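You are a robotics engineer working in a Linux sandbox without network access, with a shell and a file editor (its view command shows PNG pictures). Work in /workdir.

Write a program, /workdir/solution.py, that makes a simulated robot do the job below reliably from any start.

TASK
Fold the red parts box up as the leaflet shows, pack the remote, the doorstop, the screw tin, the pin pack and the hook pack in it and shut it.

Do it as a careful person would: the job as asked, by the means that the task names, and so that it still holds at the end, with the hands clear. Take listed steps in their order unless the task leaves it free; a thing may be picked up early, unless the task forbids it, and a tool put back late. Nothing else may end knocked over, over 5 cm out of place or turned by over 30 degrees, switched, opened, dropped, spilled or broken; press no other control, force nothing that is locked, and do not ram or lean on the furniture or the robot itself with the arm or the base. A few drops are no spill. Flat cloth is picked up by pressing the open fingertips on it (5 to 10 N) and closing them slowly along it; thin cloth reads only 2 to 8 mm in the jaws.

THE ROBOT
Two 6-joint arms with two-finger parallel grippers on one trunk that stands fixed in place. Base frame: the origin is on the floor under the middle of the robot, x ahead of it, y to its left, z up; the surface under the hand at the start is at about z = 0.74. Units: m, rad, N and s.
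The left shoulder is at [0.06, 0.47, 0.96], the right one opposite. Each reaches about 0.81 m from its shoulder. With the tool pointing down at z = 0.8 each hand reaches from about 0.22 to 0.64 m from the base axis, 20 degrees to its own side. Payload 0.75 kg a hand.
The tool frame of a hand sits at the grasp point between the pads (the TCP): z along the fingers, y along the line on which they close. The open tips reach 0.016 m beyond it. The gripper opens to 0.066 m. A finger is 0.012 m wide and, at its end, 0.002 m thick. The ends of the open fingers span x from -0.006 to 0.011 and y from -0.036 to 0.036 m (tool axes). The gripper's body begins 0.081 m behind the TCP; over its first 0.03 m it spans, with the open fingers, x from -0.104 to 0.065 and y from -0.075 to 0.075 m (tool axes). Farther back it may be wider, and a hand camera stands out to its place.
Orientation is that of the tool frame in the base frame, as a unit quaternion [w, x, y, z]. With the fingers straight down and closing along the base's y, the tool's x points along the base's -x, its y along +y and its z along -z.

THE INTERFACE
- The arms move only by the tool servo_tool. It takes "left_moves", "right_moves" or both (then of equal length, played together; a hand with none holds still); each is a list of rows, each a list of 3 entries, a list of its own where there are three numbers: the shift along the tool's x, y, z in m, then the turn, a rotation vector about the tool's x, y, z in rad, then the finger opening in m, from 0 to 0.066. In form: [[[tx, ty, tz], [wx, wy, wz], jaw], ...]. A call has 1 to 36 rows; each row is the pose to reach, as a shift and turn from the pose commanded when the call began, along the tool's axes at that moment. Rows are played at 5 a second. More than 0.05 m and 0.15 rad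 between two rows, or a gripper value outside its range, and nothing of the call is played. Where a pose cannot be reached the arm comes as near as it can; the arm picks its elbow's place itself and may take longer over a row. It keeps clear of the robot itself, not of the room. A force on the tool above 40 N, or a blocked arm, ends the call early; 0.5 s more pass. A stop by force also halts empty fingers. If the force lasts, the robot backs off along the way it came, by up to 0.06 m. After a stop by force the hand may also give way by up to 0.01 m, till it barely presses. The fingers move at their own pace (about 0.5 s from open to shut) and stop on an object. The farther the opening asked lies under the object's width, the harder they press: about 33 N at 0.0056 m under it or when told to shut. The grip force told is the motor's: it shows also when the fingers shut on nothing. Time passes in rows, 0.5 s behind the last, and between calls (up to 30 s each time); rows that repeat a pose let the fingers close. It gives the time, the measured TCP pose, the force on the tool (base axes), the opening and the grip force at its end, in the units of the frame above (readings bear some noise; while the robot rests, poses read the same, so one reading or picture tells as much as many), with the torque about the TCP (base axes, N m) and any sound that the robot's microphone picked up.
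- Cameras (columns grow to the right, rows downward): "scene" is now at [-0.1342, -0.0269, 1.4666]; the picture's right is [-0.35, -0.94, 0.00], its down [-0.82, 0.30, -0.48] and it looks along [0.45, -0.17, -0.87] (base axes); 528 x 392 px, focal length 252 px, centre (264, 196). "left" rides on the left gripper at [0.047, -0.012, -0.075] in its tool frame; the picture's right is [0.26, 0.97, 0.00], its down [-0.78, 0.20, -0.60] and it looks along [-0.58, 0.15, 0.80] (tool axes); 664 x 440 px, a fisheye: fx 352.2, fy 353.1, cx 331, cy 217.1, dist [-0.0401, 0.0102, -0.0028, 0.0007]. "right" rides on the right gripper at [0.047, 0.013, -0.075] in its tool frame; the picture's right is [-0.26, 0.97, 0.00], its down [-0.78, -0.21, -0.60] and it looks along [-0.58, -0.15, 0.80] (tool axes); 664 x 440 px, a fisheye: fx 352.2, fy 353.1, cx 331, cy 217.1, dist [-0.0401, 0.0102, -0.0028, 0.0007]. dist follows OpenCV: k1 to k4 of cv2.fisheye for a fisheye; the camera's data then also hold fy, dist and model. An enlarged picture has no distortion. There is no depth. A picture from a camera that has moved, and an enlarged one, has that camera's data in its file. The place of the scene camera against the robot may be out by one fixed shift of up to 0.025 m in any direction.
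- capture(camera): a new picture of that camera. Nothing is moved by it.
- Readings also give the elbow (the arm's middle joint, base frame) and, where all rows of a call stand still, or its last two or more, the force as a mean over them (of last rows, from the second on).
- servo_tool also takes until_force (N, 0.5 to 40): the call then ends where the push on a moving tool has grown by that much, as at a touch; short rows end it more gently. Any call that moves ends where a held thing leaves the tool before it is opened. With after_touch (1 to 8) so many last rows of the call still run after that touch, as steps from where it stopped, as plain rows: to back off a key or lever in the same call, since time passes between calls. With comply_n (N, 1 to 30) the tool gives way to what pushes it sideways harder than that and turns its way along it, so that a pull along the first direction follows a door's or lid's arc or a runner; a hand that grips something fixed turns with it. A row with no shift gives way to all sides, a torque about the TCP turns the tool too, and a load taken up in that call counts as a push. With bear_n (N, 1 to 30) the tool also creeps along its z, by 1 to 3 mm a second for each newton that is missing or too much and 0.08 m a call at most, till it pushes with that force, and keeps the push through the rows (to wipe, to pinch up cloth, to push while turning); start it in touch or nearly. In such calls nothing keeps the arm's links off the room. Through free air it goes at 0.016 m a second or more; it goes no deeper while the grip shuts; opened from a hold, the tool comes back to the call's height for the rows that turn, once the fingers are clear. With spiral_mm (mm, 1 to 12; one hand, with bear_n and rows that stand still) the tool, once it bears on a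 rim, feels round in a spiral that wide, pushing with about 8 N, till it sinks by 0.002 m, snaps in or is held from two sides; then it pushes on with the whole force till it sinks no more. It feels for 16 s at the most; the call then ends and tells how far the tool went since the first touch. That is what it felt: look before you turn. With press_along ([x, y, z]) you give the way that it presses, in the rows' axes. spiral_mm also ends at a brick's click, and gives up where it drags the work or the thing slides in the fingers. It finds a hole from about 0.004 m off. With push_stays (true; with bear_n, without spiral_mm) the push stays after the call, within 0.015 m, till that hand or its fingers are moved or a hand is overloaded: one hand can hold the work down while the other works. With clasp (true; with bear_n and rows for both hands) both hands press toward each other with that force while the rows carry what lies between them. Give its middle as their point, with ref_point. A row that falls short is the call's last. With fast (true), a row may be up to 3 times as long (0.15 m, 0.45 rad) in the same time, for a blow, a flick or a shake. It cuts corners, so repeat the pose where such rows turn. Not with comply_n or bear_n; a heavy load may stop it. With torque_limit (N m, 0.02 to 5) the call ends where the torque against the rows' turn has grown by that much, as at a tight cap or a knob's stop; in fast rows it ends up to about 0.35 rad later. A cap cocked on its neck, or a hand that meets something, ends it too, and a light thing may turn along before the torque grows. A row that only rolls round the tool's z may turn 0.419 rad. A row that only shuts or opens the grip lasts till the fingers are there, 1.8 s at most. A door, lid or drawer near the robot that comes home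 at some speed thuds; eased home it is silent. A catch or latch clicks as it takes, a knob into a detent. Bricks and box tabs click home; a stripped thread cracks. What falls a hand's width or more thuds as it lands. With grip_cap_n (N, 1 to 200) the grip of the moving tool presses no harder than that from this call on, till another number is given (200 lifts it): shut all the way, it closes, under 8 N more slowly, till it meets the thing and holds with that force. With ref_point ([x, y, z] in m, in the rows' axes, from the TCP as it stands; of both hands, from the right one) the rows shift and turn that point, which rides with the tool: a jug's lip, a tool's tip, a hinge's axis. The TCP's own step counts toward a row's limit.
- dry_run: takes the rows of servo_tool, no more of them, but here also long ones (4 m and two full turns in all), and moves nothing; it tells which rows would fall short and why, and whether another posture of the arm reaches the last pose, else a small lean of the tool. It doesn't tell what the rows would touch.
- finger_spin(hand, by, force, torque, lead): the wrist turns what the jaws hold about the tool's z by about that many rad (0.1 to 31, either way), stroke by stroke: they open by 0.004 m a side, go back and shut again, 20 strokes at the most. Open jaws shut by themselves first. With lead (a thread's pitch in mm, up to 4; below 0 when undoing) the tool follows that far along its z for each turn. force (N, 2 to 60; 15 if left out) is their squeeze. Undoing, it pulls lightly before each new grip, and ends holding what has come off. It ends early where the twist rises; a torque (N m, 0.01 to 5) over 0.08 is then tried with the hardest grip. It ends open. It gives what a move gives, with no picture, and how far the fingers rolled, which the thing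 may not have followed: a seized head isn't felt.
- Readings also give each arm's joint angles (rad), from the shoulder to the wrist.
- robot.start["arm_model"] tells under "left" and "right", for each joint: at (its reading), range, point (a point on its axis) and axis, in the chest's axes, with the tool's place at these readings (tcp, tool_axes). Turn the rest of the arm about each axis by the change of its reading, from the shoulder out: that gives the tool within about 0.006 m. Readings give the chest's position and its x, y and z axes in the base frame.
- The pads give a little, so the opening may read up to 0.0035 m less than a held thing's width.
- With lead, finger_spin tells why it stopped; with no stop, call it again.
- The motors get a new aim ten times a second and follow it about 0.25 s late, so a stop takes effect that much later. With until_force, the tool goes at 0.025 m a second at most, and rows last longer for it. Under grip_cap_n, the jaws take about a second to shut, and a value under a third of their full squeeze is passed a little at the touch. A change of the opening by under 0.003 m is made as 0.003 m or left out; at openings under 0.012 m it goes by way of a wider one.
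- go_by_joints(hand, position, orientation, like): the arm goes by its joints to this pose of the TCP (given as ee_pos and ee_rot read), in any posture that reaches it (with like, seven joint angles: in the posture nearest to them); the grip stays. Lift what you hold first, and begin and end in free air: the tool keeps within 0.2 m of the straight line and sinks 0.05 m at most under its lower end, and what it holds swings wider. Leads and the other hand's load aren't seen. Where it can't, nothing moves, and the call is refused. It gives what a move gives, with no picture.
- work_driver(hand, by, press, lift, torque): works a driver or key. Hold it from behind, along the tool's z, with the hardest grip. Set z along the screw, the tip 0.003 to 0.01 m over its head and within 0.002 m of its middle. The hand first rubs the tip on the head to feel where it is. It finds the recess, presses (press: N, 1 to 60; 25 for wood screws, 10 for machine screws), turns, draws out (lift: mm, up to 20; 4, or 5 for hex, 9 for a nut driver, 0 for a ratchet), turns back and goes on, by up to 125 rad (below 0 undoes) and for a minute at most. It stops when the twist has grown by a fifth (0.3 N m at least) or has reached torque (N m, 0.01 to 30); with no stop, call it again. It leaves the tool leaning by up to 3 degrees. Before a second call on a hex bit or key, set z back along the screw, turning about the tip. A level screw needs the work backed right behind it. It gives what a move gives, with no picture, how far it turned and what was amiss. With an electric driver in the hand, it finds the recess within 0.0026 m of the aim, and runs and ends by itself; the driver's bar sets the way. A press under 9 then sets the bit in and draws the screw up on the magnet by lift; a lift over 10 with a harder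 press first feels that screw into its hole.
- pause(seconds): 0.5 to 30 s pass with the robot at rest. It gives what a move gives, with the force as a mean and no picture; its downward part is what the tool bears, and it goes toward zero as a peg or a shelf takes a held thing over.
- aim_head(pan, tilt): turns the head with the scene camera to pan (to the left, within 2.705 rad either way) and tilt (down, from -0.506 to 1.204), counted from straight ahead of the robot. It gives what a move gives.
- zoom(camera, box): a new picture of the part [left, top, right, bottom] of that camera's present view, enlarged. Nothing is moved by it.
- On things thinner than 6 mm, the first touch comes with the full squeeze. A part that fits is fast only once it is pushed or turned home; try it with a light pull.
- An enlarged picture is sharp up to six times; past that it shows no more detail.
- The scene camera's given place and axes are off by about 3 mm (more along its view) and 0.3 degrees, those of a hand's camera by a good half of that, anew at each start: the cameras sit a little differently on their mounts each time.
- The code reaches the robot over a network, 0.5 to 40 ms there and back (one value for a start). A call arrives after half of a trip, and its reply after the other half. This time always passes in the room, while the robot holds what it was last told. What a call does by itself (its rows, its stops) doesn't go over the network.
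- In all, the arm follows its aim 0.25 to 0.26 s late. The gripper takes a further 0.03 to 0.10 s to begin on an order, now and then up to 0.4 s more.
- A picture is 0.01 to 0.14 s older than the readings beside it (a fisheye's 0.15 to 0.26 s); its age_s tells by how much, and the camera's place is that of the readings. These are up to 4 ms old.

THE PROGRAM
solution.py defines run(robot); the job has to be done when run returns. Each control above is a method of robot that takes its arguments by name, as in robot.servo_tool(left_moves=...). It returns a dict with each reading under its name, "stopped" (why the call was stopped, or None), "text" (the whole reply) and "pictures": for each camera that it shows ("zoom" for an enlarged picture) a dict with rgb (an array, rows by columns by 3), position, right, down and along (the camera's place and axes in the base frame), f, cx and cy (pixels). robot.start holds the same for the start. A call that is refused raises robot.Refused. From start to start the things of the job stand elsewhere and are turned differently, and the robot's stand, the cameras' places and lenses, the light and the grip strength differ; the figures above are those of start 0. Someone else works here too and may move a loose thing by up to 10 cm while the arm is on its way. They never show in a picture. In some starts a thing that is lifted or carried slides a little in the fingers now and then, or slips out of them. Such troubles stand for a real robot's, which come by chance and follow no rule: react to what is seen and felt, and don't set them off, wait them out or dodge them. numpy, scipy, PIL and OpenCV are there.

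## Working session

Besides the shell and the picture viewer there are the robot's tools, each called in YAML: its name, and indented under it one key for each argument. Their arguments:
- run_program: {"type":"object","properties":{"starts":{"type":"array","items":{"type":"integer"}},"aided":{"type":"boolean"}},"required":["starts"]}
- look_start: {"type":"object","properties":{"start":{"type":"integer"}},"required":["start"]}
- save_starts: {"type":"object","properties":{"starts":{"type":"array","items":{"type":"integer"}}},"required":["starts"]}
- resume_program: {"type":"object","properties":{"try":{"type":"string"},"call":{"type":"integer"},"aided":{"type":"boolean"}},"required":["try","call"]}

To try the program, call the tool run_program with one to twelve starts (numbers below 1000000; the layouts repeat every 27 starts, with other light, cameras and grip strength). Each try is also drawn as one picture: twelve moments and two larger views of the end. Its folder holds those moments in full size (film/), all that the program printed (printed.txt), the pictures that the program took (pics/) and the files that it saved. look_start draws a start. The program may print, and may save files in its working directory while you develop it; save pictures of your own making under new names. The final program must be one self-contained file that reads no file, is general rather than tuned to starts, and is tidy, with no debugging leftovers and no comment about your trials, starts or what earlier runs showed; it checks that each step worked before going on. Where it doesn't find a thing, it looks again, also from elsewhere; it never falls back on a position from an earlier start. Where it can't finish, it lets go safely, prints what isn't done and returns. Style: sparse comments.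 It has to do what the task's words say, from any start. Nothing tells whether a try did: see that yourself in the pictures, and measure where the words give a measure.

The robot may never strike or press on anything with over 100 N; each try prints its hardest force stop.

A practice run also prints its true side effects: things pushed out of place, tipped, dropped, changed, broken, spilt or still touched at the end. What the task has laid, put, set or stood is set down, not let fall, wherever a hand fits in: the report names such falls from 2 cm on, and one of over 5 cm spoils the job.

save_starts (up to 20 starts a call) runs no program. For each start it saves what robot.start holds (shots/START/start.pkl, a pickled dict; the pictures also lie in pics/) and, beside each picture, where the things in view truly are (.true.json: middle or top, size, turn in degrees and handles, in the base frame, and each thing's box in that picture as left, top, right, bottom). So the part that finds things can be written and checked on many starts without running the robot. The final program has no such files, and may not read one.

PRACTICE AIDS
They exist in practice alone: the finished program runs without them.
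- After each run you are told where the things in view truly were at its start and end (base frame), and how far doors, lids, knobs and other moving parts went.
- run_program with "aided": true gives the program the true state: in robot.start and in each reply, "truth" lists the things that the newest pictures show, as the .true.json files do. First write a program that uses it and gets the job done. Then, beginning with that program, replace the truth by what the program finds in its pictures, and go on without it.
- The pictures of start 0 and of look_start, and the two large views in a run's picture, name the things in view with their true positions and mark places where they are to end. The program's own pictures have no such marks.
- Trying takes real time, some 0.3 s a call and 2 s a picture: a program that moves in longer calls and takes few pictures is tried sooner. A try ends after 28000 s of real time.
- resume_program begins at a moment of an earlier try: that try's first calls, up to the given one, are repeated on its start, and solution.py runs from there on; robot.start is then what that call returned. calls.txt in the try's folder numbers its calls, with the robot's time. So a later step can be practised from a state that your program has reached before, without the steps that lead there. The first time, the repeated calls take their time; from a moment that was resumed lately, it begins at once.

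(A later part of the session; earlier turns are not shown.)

View /tmp/m.png

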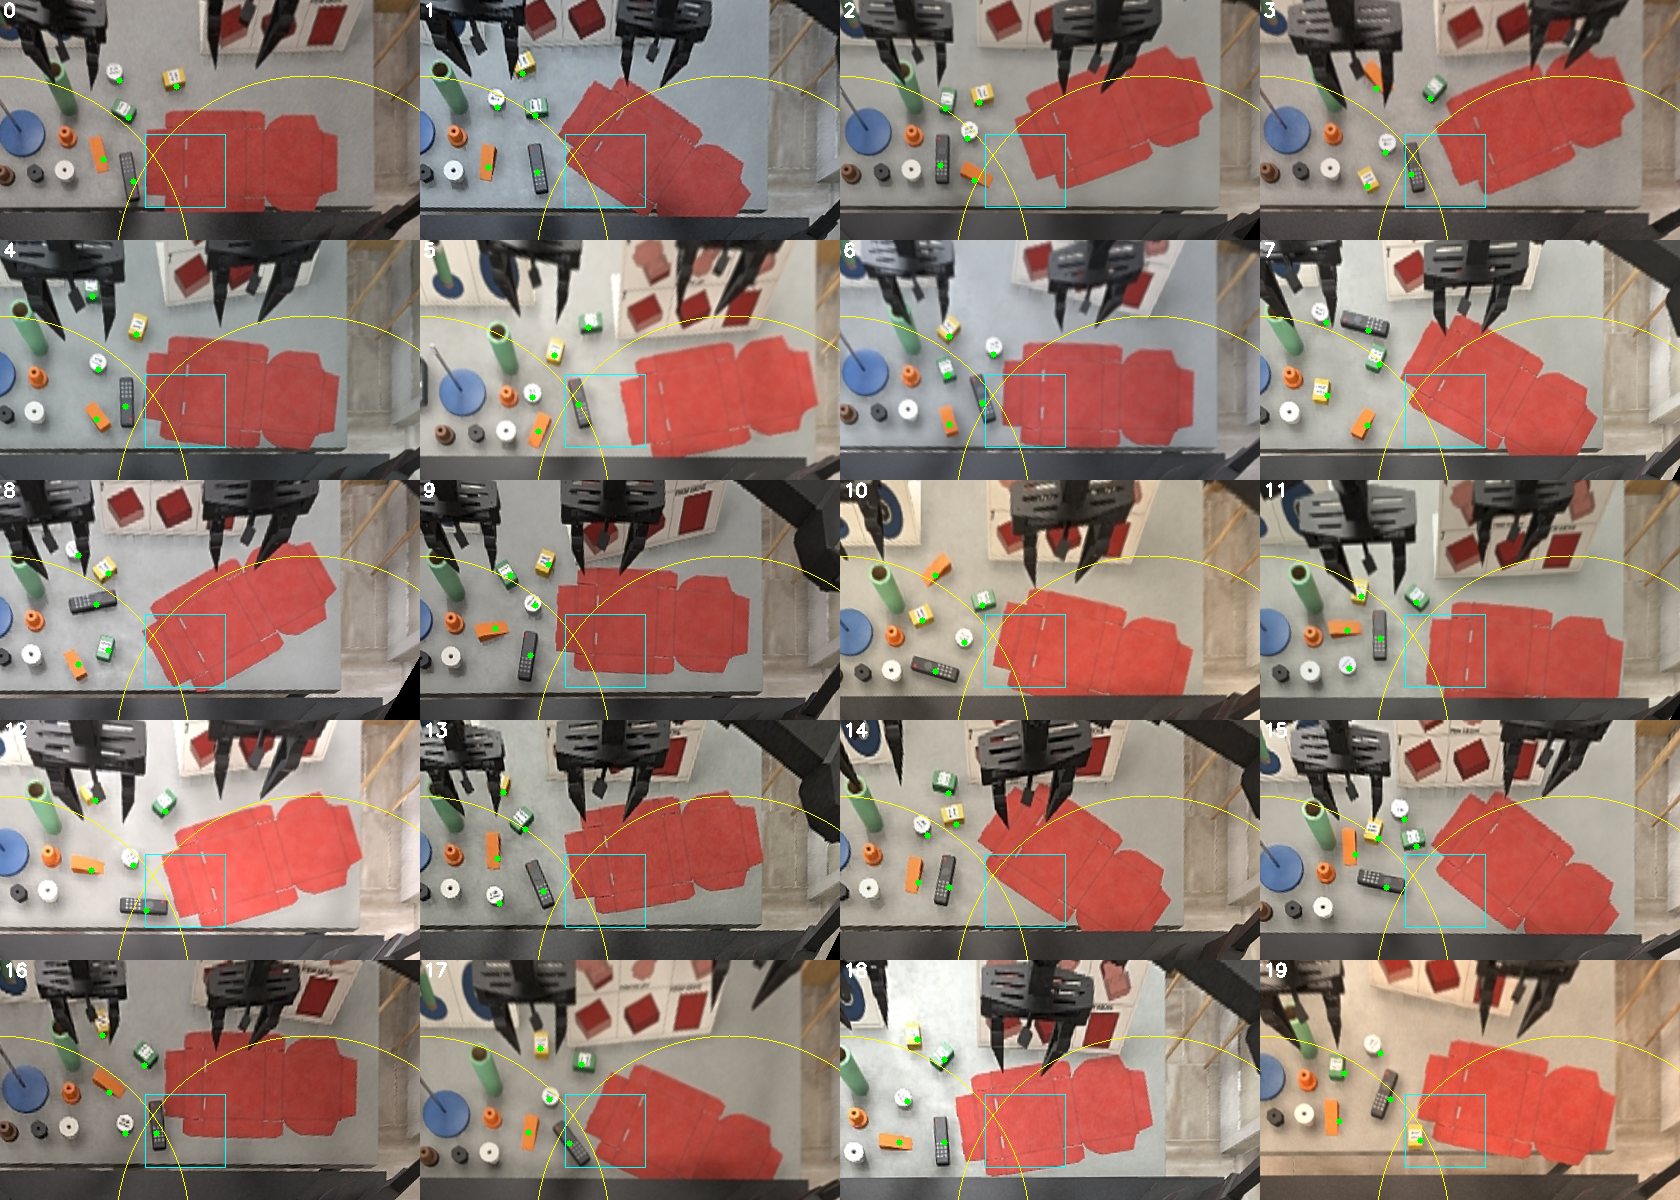

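```bash
cd /workdir; ls; ls src dev runs | head -120; wc -l src/*.py dev/dbg.py; cat src/10_geom.py src/20_arm.py
```

```text
__pycache__
dev
go.sh
last.sh
mont.py
pics
rect.py
runs
shots
solution.py
src
start0
dev:
base.py
cal.pkl
dbg.py
e1.py
e10.py
e11.py
e12.py
e13.py
e14.py
e15.py
e16.py
e2.py
e3.py
e4.py
e5.py
e6.py
e7.py
e8.py
e9.py
fit1.py
kin.py
layouts.py
poses.pkl

runs:
002_start4
003_start9
004_start9
005_start18
005_start4
005_start9
006_start4
007_start4
008_start4
009_start4
010_start4
011_start4
012_start4
013_start4
014_start4
015_start4
016_start4
017_start4
018_start4
019_start4
020_start4
021_start4
022_start4
023_start4
024_start4
025_start4
026_start4
027_start4
028_start4
029_start4
030_start4
031_start4
032_start4
033_start4
034_start4
035_start4
036_start4
037_start4
038_start4
039_start4

src:
10_geom.py
20_arm.py
30_blank.py
40_box.py
50_fold.py
  158 src/10_geom.py
  275 src/20_arm.py
  116 src/30_blank.py
   49 src/40_box.py
  217 src/50_fold.py
  103 dev/dbg.py
  918 total
import re

import cv2
import numpy as np
from scipy import ndimage
from scipy.spatial.transform import Rotation

TABLE = 0.74
OPEN = 0.066
TIP = 0.016
GAP = 0.002
PAD_SLOPE = np.tan(np.radians(5.5))
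EX, EY, EZ = np.eye(3)
inv = np.linalg.inv
norm = np.linalg.norm


class Failed(Exception):
    pass


class Stopped(Failed):
    pass


def skew(a):
    return np.array([[0, -a[2], a[1]], [a[2], 0, -a[0]], [-a[1], a[0], 0]])


def rotvec(v):
    a = norm(v)
    if a < 1e-12:
        return np.eye(3)
    k = skew(np.asarray(v) / a)
    return np.eye(3) + np.sin(a) * k + (1 - np.cos(a)) * k @ k


def logrot(R):
    return Rotation.from_matrix(R).as_rotvec()


def turn(axis, degrees):
    return rotvec(np.asarray(axis, float) * np.radians(degrees))


def pose(p=(0, 0, 0), R=np.eye(3)):
    M = np.eye(4)
    M[:3, :3] = R
    M[:3, 3] = p
    return M


def about(point, axis, degrees):
    R = turn(axis, degrees)
    return pose(point - R @ point, R)


def apply(M, X):
    return np.asarray(X) @ M[:3, :3].T + M[:3, 3]


def unit(v):
    return np.asarray(v, float) / norm(v)


def axes(z, y):
    z = unit(z)
    y = unit(y - z * np.dot(y, z))
    return np.c_[np.cross(y, z), y, z]


def flat_pose(x, y, yaw):
    return pose([x, y, TABLE], rotvec([0, 0, yaw]))


def yaw_of(M):
    return np.arctan2(M[1, 0], M[0, 0])


def cosd(a):
    return np.cos(np.radians(a))


def sind(a):
    return np.sin(np.radians(a))


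def wrap(a, period=2 * np.pi):
    return (a + period / 2) % period - period / 2


def fit(off, x, soft, steps=4):
    """Gauss-Newton on off(x) = (residuals, prior terms); residuals beyond soft count less."""
    x = np.array(x, float)
    for _ in range(steps):
        r, prior = off(x)
        both = np.r_[r, prior]
        J = np.array([np.concatenate(off(x + d)) - both for d in np.eye(len(x)) * 1e-5]).T / 1e-5
        weight = np.r_[1 / (1 + (r / soft) ** 2), np.ones(len(prior))]
        information = J.T @ (J * weight[:, None])
        x -= np.linalg.solve(information + 1e-6 * np.eye(len(x)), J.T @ (weight * both))
    return x, off(x)[0], information


DOWN = axes(-EZ, EY)


class View:
    """A picture with its camera."""

    def __init__(self, pic):
        self.rgb = pic['rgb']
        U, _, V = np.linalg.svd(np.c_[pic['right'], pic['down'], pic['along']])
        self.M = pose(pic['position'], U @ V)
        self.f = np.array([pic['f'], pic.get('fy', pic['f'])])
        self.c = np.array([pic['cx'], pic['cy']])
        self.k = pic['dist'] if pic.get('model') == 'fisheye' else None
        f = self.rgb.astype(np.float32)
        self.lum = f.mean(2)
        self.red = cv2.GaussianBlur(f[..., 0] - (f[..., 1] + f[..., 2]) / 2, (0, 0), 0.7)

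    def bend(self, t):
        k, t2 = self.k, t * t
        return t * (1 + t2 * (k[0] + t2 * (k[1] + t2 * (k[2] + t2 * k[3]))))

    def project(self, X, M=None):
        M = self.M if M is None else M
        d = (X - M[:3, 3]) @ M[:3, :3]
        if self.k is None:
            s = 1 / np.maximum(d[..., 2], 1e-3)
        else:
            r = np.maximum(np.hypot(d[..., 0], d[..., 1]), 1e-9)
            s = self.bend(np.minimum(np.arctan2(r, d[..., 2]), 1.6)) / r
        return d[..., :2] * s[..., None] * self.f + self.c

    def rays(self, uv):
        m = (np.asarray(uv, float) - self.c) / self.f
        r = np.maximum(norm(m, axis=-1, keepdims=True), 1e-9)
        t = np.arctan(r) if self.k is None else r
        for _ in range(0 if self.k is None else 6):
            t = t + r - self.bend(t)
        return np.concatenate([m / r * np.sin(t), np.cos(t)], -1) @ self.M[:3, :3].T

    def on_plane(self, uv, z):
        d = self.rays(uv)
        return self.M[:3, 3] + d * (z - self.M[2, 3]) / d[..., 2:]

    def holds(self, uv, margin=0):
        h, w = self.lum.shape
        return (uv[..., 0] > margin) & (uv[..., 0] < w - margin) & (uv[..., 1] > margin) & (uv[..., 1] < h - margin)

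    def warp(self, X):
        uv = self.project(X).astype(np.float32)
        return cv2.remap(self.rgb, uv[..., 0] - 0.5, uv[..., 1] - 0.5, cv2.INTER_LINEAR), self.holds(uv, 1)


def sample(image, uv):
    return ndimage.map_coordinates(image, [uv[..., 1] - 0.5, uv[..., 0] - 0.5], order=1, mode='nearest')


JOINTS = [0, 1, 3, 4, 5, 6]
STRAIGHT = 0.3
STIFFNESS = np.array([50, 265, 227, 60, 70, 20])
NO_PUSH = np.zeros(6)
# Joint offsets, tool shift and turn, base shift and turn, sag under gravity.
ERROR_SPREAD = np.array([.02, .015, .015, .04, .04, .03] + [.003] * 3 + [.015] * 3 + [.01] * 3 + [.006] * 3
                        + [.03, .03, .12, .12])


def finger_outline():
    """Points on the outline of the open fingers, with the way along it and the way out."""
    rows = []
    for side in (-1, 1):
        for back in np.arange(0.002, 0.023, 0.002):
            y = side * (0.0325 + back * PAD_SLOPE)
            rows.append([[-0.0005 - 0.35 * back, y, TIP - back], [0.35, -side * PAD_SLOPE, 1], -EX])
            rows.append([[0.009 + 0.32 * back, y, TIP - back], [-0.32, -side * PAD_SLOPE, 1], EX])
        rows += [[[x, side * 0.0326, 0.015], EX, EZ] for x in np.arange(0, 0.007, 0.001)]
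    return np.array(rows).transpose(1, 0, 2)


def across_edge(view, M, X, along, out):
    """Pixels of edge points and their outward normals in the picture."""
    uv = view.project(X, M)
    d = view.project(X + 1e-3 * along, M) - uv
    n = np.c_[d[:, 1], -d[:, 0]] / (norm(d, axis=1)[:, None] + 1e-9)
    return uv, n * np.sign(((view.project(X + 1e-3 * out, M) - uv) * n).sum(1))[:, None]


def mount_error(view):
    """How far a hand's camera sits from its given place, from the open fingers in its picture."""
    X, along, out = finger_outline()
    lum, shift = cv2.GaussianBlur(view.lum, (0, 0), 0.7), np.zeros(3)
    for reach in (16, 10, 6, 4, 3):
        uv, n = across_edge(view, pose(shift) @ view.mount, X, along, out)
        s = np.arange(-reach - 1, reach + 1.1, 0.25)
        line = sample(lum, uv[:, None] + s[None, :, None] * n[:, None])
        rise = line[:, 8:] - line[:, :-8]
        contrast = rise / (line[:, :-8] + 30)
        rise[abs(np.arange(rise.shape[1]) - contrast.argmax(1)[:, None]) > 6] = 0
        found, good = uv + s[rise.argmax(1) + 4, None] * n, contrast.max(1) > 0.25
        shift, left, _ = fit(lambda x: (((view.project(X, pose(x) @ view.mount) - found) * n).sum(1)[good], x / 0.001),
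                             shift, reach / 5, 2)
    return shift if (abs(left) < 0.8).sum() > 0.7 * len(X) else None


class Arm:
    """Kinematics of one arm, with the errors of its readings and the lag of its soft joints."""

    def __init__(self, name, start):
        m = start['arm_model'][name]
        chest = np.array(start['chest position'])
        self.name = name
        self.at = np.array(m['at'])[JOINTS]
        self.points = np.array(m['point'])[JOINTS] + chest
        self.axes = np.array([unit(m['axis'][j]) for j in JOINTS])
        self.limits = np.array(m['range'])[JOINTS]
        self.cross = [(skew(a), skew(a) @ skew(a)) for a in self.axes]
        U, _, V = np.linalg.svd(np.array(m['tool_axes']).T)
        self.home = pose(np.array(m['tcp']) + chest, U @ V)
        self.error = np.zeros(len(ERROR_SPREAD))
        self.lag = np.array([[0, .0022], [.045, .012], [.026, .008], [.03, .003], [.035, .003], [0, .003]])
        self.lag_notes = []
        self.mount_errors = []
        self.slide = np.zeros(6)
        self.trim = np.zeros(6)
        self.read(start)
        self.jaw = min(max(self.width, 0), OPEN)
        self.restart()

    def read(self, reply):
        self.q = np.array(reply[self.name + '_joint angles'])[JOINTS]
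        w, x, y, z = reply[self.name + '_ee_rot']
        self.reading = pose(reply[self.name + '_ee_pos'], Rotation.from_quat([x, y, z, w]).as_matrix())
        M, J, _, _ = self.chain(self.q)
        off = np.r_[self.reading[:3, 3] - M[:3, 3], 0.1 * logrot(self.reading[:3, :3] @ M[:3, :3].T)]
        J[3:] *= 0.1
        self.q = self.q + np.linalg.solve(J.T @ J + 0.03 * np.eye(6), J.T @ off)
        self.width = reply[self.name + '_grip_width']
        self.squeeze = reply[self.name + '_finger_force']
        self.force = np.array(reply[self.name + '_ft_force'])
        self.torque = np.array(reply[self.name + '_wrist_torque'])

    def restart(self):
        self.command = self.reading.copy()
        self.q_goal = self.q.copy()
        self.goal = self.where()
        self.push = NO_PUSH

    def chain(self, q):
        R, p = np.eye(3), np.zeros(3)
        A, P = np.empty((6, 3)), np.empty((6, 3))
        for j, d in enumerate(q - self.at):
            A[j], P[j] = R @ self.axes[j], R @ self.points[j] + p
            R = R @ (np.eye(3) + np.sin(d) * self.cross[j][0] + (1 - np.cos(d)) * self.cross[j][1])
            p = P[j] - R @ self.points[j]
        M = pose(p, R) @ self.home
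        return M, np.r_[np.cross(A, M[:3, 3] - P).T, A.T], A, P

    def levers(self, q):
        M, _, A, P = self.chain(q)
        d = M[:3, 3] - 0.12 * M[:3, 2] - P
        d[1] = 0.7 * d[1] + 0.6 * (P[2] - P[1])
        return (A[:, 1] * d[:, 0] - A[:, 0] * d[:, 1]) * [0, 1, 1, 1, 1, 0]

    def true_pose(self, q, error=None, levers=None):
        e = self.error if error is None else error
        levers = self.levers(q) if levers is None else levers
        M = self.chain(q + e[:6] + np.r_[0, e[18:], 0] * levers)[0] @ pose(e[6:9], rotvec(e[9:12]))
        R = rotvec(e[15:18])
        return pose(e[12:15] + self.points[1] - R @ self.points[1], R) @ M

    def where(self):
        return self.true_pose(self.q)

    def camera(self, view):
        return pose(np.median(self.mount_errors or [np.zeros(3)], axis=0)) @ view.mount

    def solve(self, M, q):
        """Joint readings at which the tool truly is at M, and by how much that falls short."""
        for _ in range(40):
            F = self.true_pose(q)
            off = np.r_[M[:3, 3] - F[:3, 3], 0.3 * logrot(M[:3, :3] @ F[:3, :3].T)]
            miss = norm(off)
            if miss < 5e-5:
                break
            J = self.chain(q + self.error[:6])[1]
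            J[3:] *= 0.3
            step = np.linalg.solve(J.T @ J + (1e-6 + 0.02 * miss ** 2) * np.eye(6), J.T @ off)
            q = np.clip(q + step * min(1, 0.4 / abs(step).max()), self.limits[:, 0], self.limits[:, 1])
        return q, miss

    def posture(self, way):
        """Joints in which to begin a way of poses, and its ease: below zero where it cannot be followed."""
        d = way[0][:3, 3] - self.points[0]
        q = np.array([np.arctan2(d[1], d[0]), 0.6, 1.5, 0, 1, 0])
        R = self.chain(q)[0][:3, :3].T @ way[0][:3, :3]
        q[5] = np.arctan2(R[1, 0] - R[0, 1], R[0, 0] + R[1, 1])
        first, ease = None, 1
        for M in way[:1] + [M for A, B in zip(way, way[1:]) for M in between(A, B, 0.04, 0.2)]:
            q, miss = self.solve(M, q)
            first = q if first is None else first
            room = np.minimum(q - self.limits[:, 0], self.limits[:, 1] - q).min()
            ease = min(ease, room, q[2] - STRAIGHT) if miss < 0.001 else min(ease, -0.1 - miss)
            if ease < -0.1:
                break
        return first, ease

    def aim(self, q, slide, push=NO_PUSH):
        """The command that brings the joints to q while the tool pushes with a force and a torque."""
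        bent = self.chain(q)[1].T @ push / STIFFNESS
        return self.chain(q - self.lag[:, 0] * self.levers(q) + self.lag[:, 1] * slide + self.trim + bent)[0]

    def note_lag(self):
        """Refit gravity sag and friction from where a free move came to rest."""
        X = np.c_[self.levers(self.q_goal), -self.slide]
        self.lag_notes.append((X, self.q - self.q_goal - self.trim + (X * self.lag).sum(1), self.lag.copy()))
        X, y, lags = map(np.array, zip(*self.lag_notes))
        weight = 0.004 / np.array([0.015, 0.003])
        for j in range(6):
            A = np.r_[X[:, j], np.diag(weight)]
            self.lag[j] = np.linalg.lstsq(A, np.r_[y[:, j], weight * lags[0, j]], rcond=None)[0]


def between(A, B, step, twist, least=1):
    d = logrot(A[:3, :3].T @ B[:3, :3])
    n = max(1, int(np.ceil(max(norm(B[:3, 3] - A[:3, 3]) / step, norm(d) / twist, least) - 1e-6)))
    return [pose(A[:3, 3] + (B[:3, 3] - A[:3, 3]) * k / n, A[:3, :3] @ rotvec(d * k / n)) for k in range(1, n + 1)]


class Rig:
    """The robot, moved in true poses."""

    def __init__(self, robot):
        self.robot = robot
        self.left, self.right = self.arms = [Arm(name, robot.start) for name in ('left', 'right')]
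        self.clock = robot.start['clock']
        self.scene_shift = np.eye(4)
        self.sounds = []

    def read(self, reply):
        self.reply = reply
        self.clock = reply['clock']
        for arm in self.arms:
            arm.read(reply)
        return reply

    def travel(self, arm, M, q):
        """Free move by the joints to M, in the posture nearest to q."""
        q, miss = arm.solve(M, q)
        if miss > 0.002:
            raise Failed('a pose is out of reach')
        arm.slide, arm.trim = np.clip((q - arm.q) / 0.02, -1, 1), np.zeros(6)
        aim = arm.aim(q, arm.slide)
        x, y, z, w = Rotation.from_matrix(aim[:3, :3]).as_quat()
        self.read(self.robot.go_by_joints(hand=arm.name, position=aim[:3, 3].tolist(), orientation=[w, x, y, z],
                                          like=np.insert(q, 2, 0).tolist()))
        arm.command, arm.goal, arm.q_goal = aim, M, q

    def plan(self, arm, way, step, twist):
        rows, A, jaw, q, slide, push = [], arm.goal, arm.jaw, arm.q_goal, arm.slide, arm.push
        for item in way:
            B, to_jaw, to_push = (*item, NO_PUSH)[:3] if isinstance(item, tuple) else (item, jaw, NO_PUSH)
            line = between(A, B, step, twist, norm(to_push[:3] - push[:3]) / 7)
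            for k, M in enumerate(line):
                q_next, miss = arm.solve(M, q)
                if miss > 0.004:
                    raise Failed('a pose is out of reach')
                slide = np.clip(slide * 0.985 + (q_next - q) / 0.003, -1, 1)
                q, t = q_next, (k + 1) / len(line)
                now = push + (to_push - push) * t
                rows.append((arm.aim(q, slide, now), np.clip(jaw + (to_jaw - jaw) * t, 0, OPEN), M, q, slide, now))
            A, jaw, push = B, to_jaw, to_push
        return rows

    def move(self, arm, way, step=0.015, twist=0.08, carrying=False, **options):
        """Lead the tool through poses or (pose, opening, push) tuples."""
        rows = self.plan(arm, way, step, twist)
        while rows:
            part, back = rows[:36], inv(arm.command)
            moves = [[(back @ r[0])[:3, 3].tolist(), logrot((back @ r[0])[:3, :3]).tolist(), float(r[1])] for r in part]
            why = self.read(self.robot.servo_tool(**{arm.name + '_moves': moves}, **options))['stopped']
            arm.command, arm.jaw, arm.goal, arm.q_goal, arm.slide, arm.push = part[-1]
            rows = rows[36:]
            if why and (carrying or 'left the tool' not in why):
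                arm.restart()
                raise Stopped(why)
            if why:
                done = int(re.search(r'row (\d+)', why).group(1))
                arm.command, row = arm.reading.copy(), part[done - 1]
                rows = [(M, *row[1:]) for M in between(arm.command, row[0], 0.015, 0.08)] + part[done:] + rows

    def settle(self, arm, within=0.001, tries=3):
        """In free air: trim the aim until the tool rests at its goal."""
        for _ in range(tries):
            if norm(apply(arm.where(), EZ * TIP) - apply(arm.goal, EZ * TIP)) < within:
                return
            off = arm.q_goal - arm.q
            arm.trim = np.clip(arm.trim + 0.8 * off, -0.02, 0.02)
            arm.slide = np.clip(arm.slide + off / 0.003, -1, 1)
            self.move(arm, [arm.goal])

    def hand_view(self, arm):
        view = View(self.robot.capture(camera=arm.name)['pictures'][arm.name])
        view.arm, view.q = arm, arm.q.copy()
        view.mount = inv(arm.chain(arm.q)[0]) @ view.M
        if arm.width > OPEN - 0.0005 and len(arm.mount_errors) < 9:
            arm.mount_errors += [e for e in [mount_error(view)] if e is not None]
        view.M = arm.where() @ arm.camera(view)
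        return view

    def aim_head(self, X):
        d = X - self.robot.start['pictures']['scene']['position']
        self.read(self.robot.aim_head(pan=float(np.arctan2(d[1], d[0])), tilt=float(np.arctan2(-d[2], norm(d[:2])))))
        return self.scene_view()

    def scene_view(self):
        self.wide = View(self.robot.capture(camera='scene')['pictures']['scene'])
        self.wide.M = self.scene_shift @ self.wide.M
        self.wide.given = inv(self.scene_shift) @ self.wide.M
        return self.wide

    def zoom(self, X, margin=4):
        """Enlarged scene picture that holds the points X."""
        uv = self.wide.project(np.asarray(X), self.scene_shift @ self.wide.given)
        h, w = self.wide.lum.shape
        half = min(max(np.max(np.ptp(uv, axis=0) / [w, h]) / 2 + margin / w, 1 / 12), 0.5) * np.array([w, h])
        middle = np.clip((uv.min(0) + uv.max(0)) / 2, half, [w, h] - half)
        self.last = self.robot.zoom(camera='scene', box=[int(round(v)) for v in (*(middle - half), *(middle + half))])
        view = View(self.last['pictures']['zoom'])
        view.arm, view.given = None, view.M
        view.M = self.scene_shift @ view.M
        return view
```

```bash
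cd /workdir; cat src/30_blank.py src/40_box.py
```

```text
# The blank's frame: origin under the middle of its floor, y toward the front wall, z up.
CARD = 0.003
SIDE, FRONT, WALL = 0.1015, 0.0915, 0.0532
EAR_HINGE, EAR_END, RIM, INNER, INNER_END = 0.0882, 0.1485, 0.1446, 0.1515, 0.2027
WING, WING_END, FLAP, FLAP_END = 0.0963, 0.1421, 0.318, 0.3633
HALF_OUTLINE = [(0.038, INNER_END), (0.039, 0.2057), (0.072, 0.2057), (0.073, INNER_END), (0.096, INNER_END),
                (0.099, 0.147), (0.1025, RIM), (0.105, 0.1483), (0.1425, 0.1483), (0.1527, 0.129), (0.1527, 0.089),
                (0.1547, 0.089), (0.1547, -0.089), (0.1527, -0.089), (0.1527, -0.129), (0.1427, -0.1486),
                (0.105, -0.1486), (0.0975, -RIM), (0.0965, -0.151), (0.1052, -0.1544), (0.1153, -0.1604),
                (0.1253, -0.1713), (0.1341, -0.185), (WING_END, -0.201), (WING_END, -0.2944), (0.0975, -0.312),
                (0.0975, -0.319), (0.0924, -0.319), (0.0804, -FLAP_END)]
OUTLINE = np.array(HALF_OUTLINE + [(-x, y) for x, y in HALF_OUTLINE[::-1]])


def edge_points(corners, step=0.004):
    """Points along a clockwise polygon, with their outward normals."""
    points, normals = [], []
    for a, b in zip(corners, np.roll(corners, -1, 0)):
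        length = norm(b - a)
        if length > 0.012:
            d = (b - a) / length
            for t in np.linspace(0.003, length - 0.003, int(length / step)):
                points.append([*(a + d * t), CARD])
                normals.append([-d[1], d[0], 0])
    return np.array(points), np.array(normals)


EDGE, EDGE_OUT = edge_points(OUTLINE)


def find_edges(view, M, X, out, reach):
    """Where the card's edge shows near the points X, for a camera at M: indices, pixels, normals."""
    uv, n = across_edge(view, M, X, np.cross(out, EZ), out)
    s = np.arange(-reach - 1, reach + 1.1, 0.5)
    red = sample(view.red, uv[:, None] + s[None, :, None] * n[:, None])
    drop = red[:, :-4] - red[:, 4:]
    k, i = drop[:, 1:-1].argmax(1) + 1, np.arange(len(uv))
    a, b, c = drop[i, k - 1], drop[i, k], drop[i, k + 1]
    found = uv + (s[k + 2] + np.clip(0.25 * (a - c) / np.minimum(a - 2 * b + c, -1e-6), -0.5, 0.5))[:, None] * n
    inside = sample(view.red, found - 4 * n)
    good = ((b > 0.3 * inside) & (inside > 30) & view.holds(found, 8) & ((X - M[:3, 3]) @ M[:3, 2] > 0.02)
            & (sample(view.lum, found + 6 * n) > 0.6 * sample(view.lum, found - 4 * n)))
    return i[good], found[good], n[good]


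def fit_camera(view, B):
    """The camera's pose in the frame of the flat blank, which is near B, and the fit's information."""
    M = inv(B) @ view.M
    for reach in (40, 28, 18, 10, 6, 4):
        i, found, n = find_edges(view, M, EDGE, EDGE_OUT, reach)
        if len(i) < 50:
            return None

        def off(x):
            uv = view.project(EDGE[i], M @ pose(x[:3], rotvec(x[3:])))
            return ((uv - found) * n).sum(1), np.r_[x[:3] * 20, x[3:] * 2] * reach
        x, left, information = fit(off, np.zeros(6), max(reach / 6, 0.5))
        M = M @ pose(x[:3], rotvec(x[3:]))
    close = abs(left) < 1
    return (M, information) if close.mean() > 0.7 and close.sum() > 50 else None


def is_red(rgb):
    r, g, b = np.moveaxis(rgb.astype(np.float32), -1, 0)
    return (r > 1.55 * g + 4) & (r > 1.5 * b + 4) & (g - b < 0.2 * (r - b) + 4)


def table_grid(cell, z=TABLE, x=(0.05, 0.9), y=(-0.85, 0.6)):
    xs, ys = np.meshgrid(np.arange(*x, cell), np.arange(*y, cell), indexing='ij')
    return np.stack([xs, ys, np.full(xs.shape, z)], -1)


def search_blank(view):
    """Best match of the flat blank's outline with the red on the table, and the share of it that is red."""
    cell, half = 0.005, 80
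    grid = table_grid(cell)
    rgb, seen = view.warp(grid)
    red = is_red(rgb) & seen
    hidden = ~seen | (rgb.max(-1) < 0.5 * np.median(rgb[red][:, 0]) if red.any() else False)
    score = np.where(red, 1, np.where(hidden, 0, -1)).astype(np.float32)
    best = (-1,)
    for yaw in np.radians(np.arange(0, 360, 2)):
        shape = np.zeros((2 * half + 1,) * 2, np.uint8)
        corners = OUTLINE @ rotvec([0, 0, yaw])[:2, :2].T / cell + half
        cv2.fillPoly(shape, [np.round(corners[:, ::-1] * 8).astype(np.int32)], 1, shift=3)
        match = cv2.filter2D(score, -1, shape.astype(np.float32), borderType=cv2.BORDER_CONSTANT) / shape.sum()
        i, j = np.unravel_index(match.argmax(), match.shape)
        best = max(best, (match[i, j], *grid[i, j, :2], wrap(yaw)))
    return flat_pose(*best[1:]), best[0]


def twist_between(A, B):
    D = inv(A) @ B
    return np.r_[D[:3, 3], logrot(D[:3, :3])]


def calibrate(rig, sightings, B):
    """Fit the arms' errors and the blank's pose to the camera poses seen from the flat blank."""
    n = len(ERROR_SPREAD)
    floor = np.diag([0.0005] * 3 + [0.002] * 3) ** 2
    notes = [(rig.arms.index(v.arm), v, v.arm.levers(v.q), M, np.linalg.cholesky(inv(inv(H + np.eye(6)) + floor)).T)
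             for v, M, H in sightings]

    def off(x):
        blank = flat_pose(*x[-3:])
        parts = [W @ twist_between(blank @ M, v.arm.true_pose(v.q, x[k * n:k * n + n], levers) @ v.arm.camera(v))
                 for k, v, levers, M, W in notes]
        return np.concatenate(parts), x[:2 * n] / np.tile(ERROR_SPREAD, 2)
    x = np.r_[rig.left.error, rig.right.error, B[:2, 3], yaw_of(B)]
    x, left, _ = fit(off, fit(off, x, 30, 2)[0], 3, 2)
    for k, arm in enumerate(rig.arms):
        arm.error = x[k * n:k * n + n]
        arm.goal = arm.true_pose(arm.q_goal)
    return flat_pose(*x[-3:]), left.reshape(-1, 6)


def mirrored(points):
    return points + [(-x, y) for x, y in points[::-1]]


def panel_table():
    """name: parent, a point of its crease, the way from there to its free edge, its corners; all as it lies flat."""
    table = {
        'floor': (None, (0, 0), (0, 1), mirrored([(SIDE, FRONT), (SIDE, -FRONT)])),
        'front': ('floor', (0, FRONT), (0, 1), mirrored([(0.1025, RIM), (0.1025, FRONT)])),
        'top': ('front', (0, RIM), (0, 1), mirrored([(0.099, INNER), (0.099, RIM)])),
        'inner': ('top', (0, INNER), (0, 1), mirrored(HALF_OUTLINE[:5] + [(0.099, INNER)])),
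        'back': ('floor', (0, -FRONT), (0, -1), mirrored([(0.1025, -FRONT), (0.1025, -RIM)])),
        'lid': ('back', (0, -RIM), (0, -1), mirrored([(0.0975, -RIM), (0.0975, -FLAP)])),
        'flap': ('lid', (0, -FLAP), (0, -1), mirrored([(0.0924, -FLAP), (0.0804, -FLAP_END)]))}
    ear = [(0.105, EAR_HINGE), (0.105, EAR_END), (0.1425, EAR_END), (0.1527, 0.129), (0.1527, EAR_HINGE)]
    side = [(SIDE, 0.089), (SIDE + WALL, 0.089), (SIDE + WALL, -0.089), (SIDE, -0.089)]
    wing = HALF_OUTLINE[19:27]
    for name, s in (('near', -1), ('far', 1)):
        table[name] = ('floor', (s * SIDE, 0), (s, 0), [(s * x, y) for x, y in side][::s])
        table[name + ' wing'] = ('lid', (s * WING, -0.248), (s, 0), [(s * x, y) for x, y in wing][::s])
        for end, e in (('front', 1), ('back', -1)):
            table[f'{name} {end} ear'] = (name, (s * 0.128, e * EAR_HINGE), (0, e),
                                          [(s * x, e * y) for x, y in ear][::s * e])
    return {name: (parent, np.array([*at, CARD / 2]), np.array([*out, 0.]), np.array(corners))
            for name, (parent, at, out, corners) in table.items()}


PANELS = panel_table()


class Box:
    """Pose of the floor and angles of the creases, in degrees."""

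    def __init__(self, B):
        self.B = B
        self.angle = dict.fromkeys(PANELS, 0.)

    def frames(self):
        frames = {None: self.B}
        for name, (parent, at, out, _) in PANELS.items():
            frames[name] = frames[parent] @ about(at, np.cross(out, EZ), self.angle[name])
        return frames

    def crease(self, name):
        """Frame on a crease: x along it, y toward the unfolded panel, z off the parent's inner face."""
        parent, at, out, _ = PANELS[name]
        return self.frames()[parent] @ pose(at, np.c_[np.cross(out, EZ), out, EZ])
```

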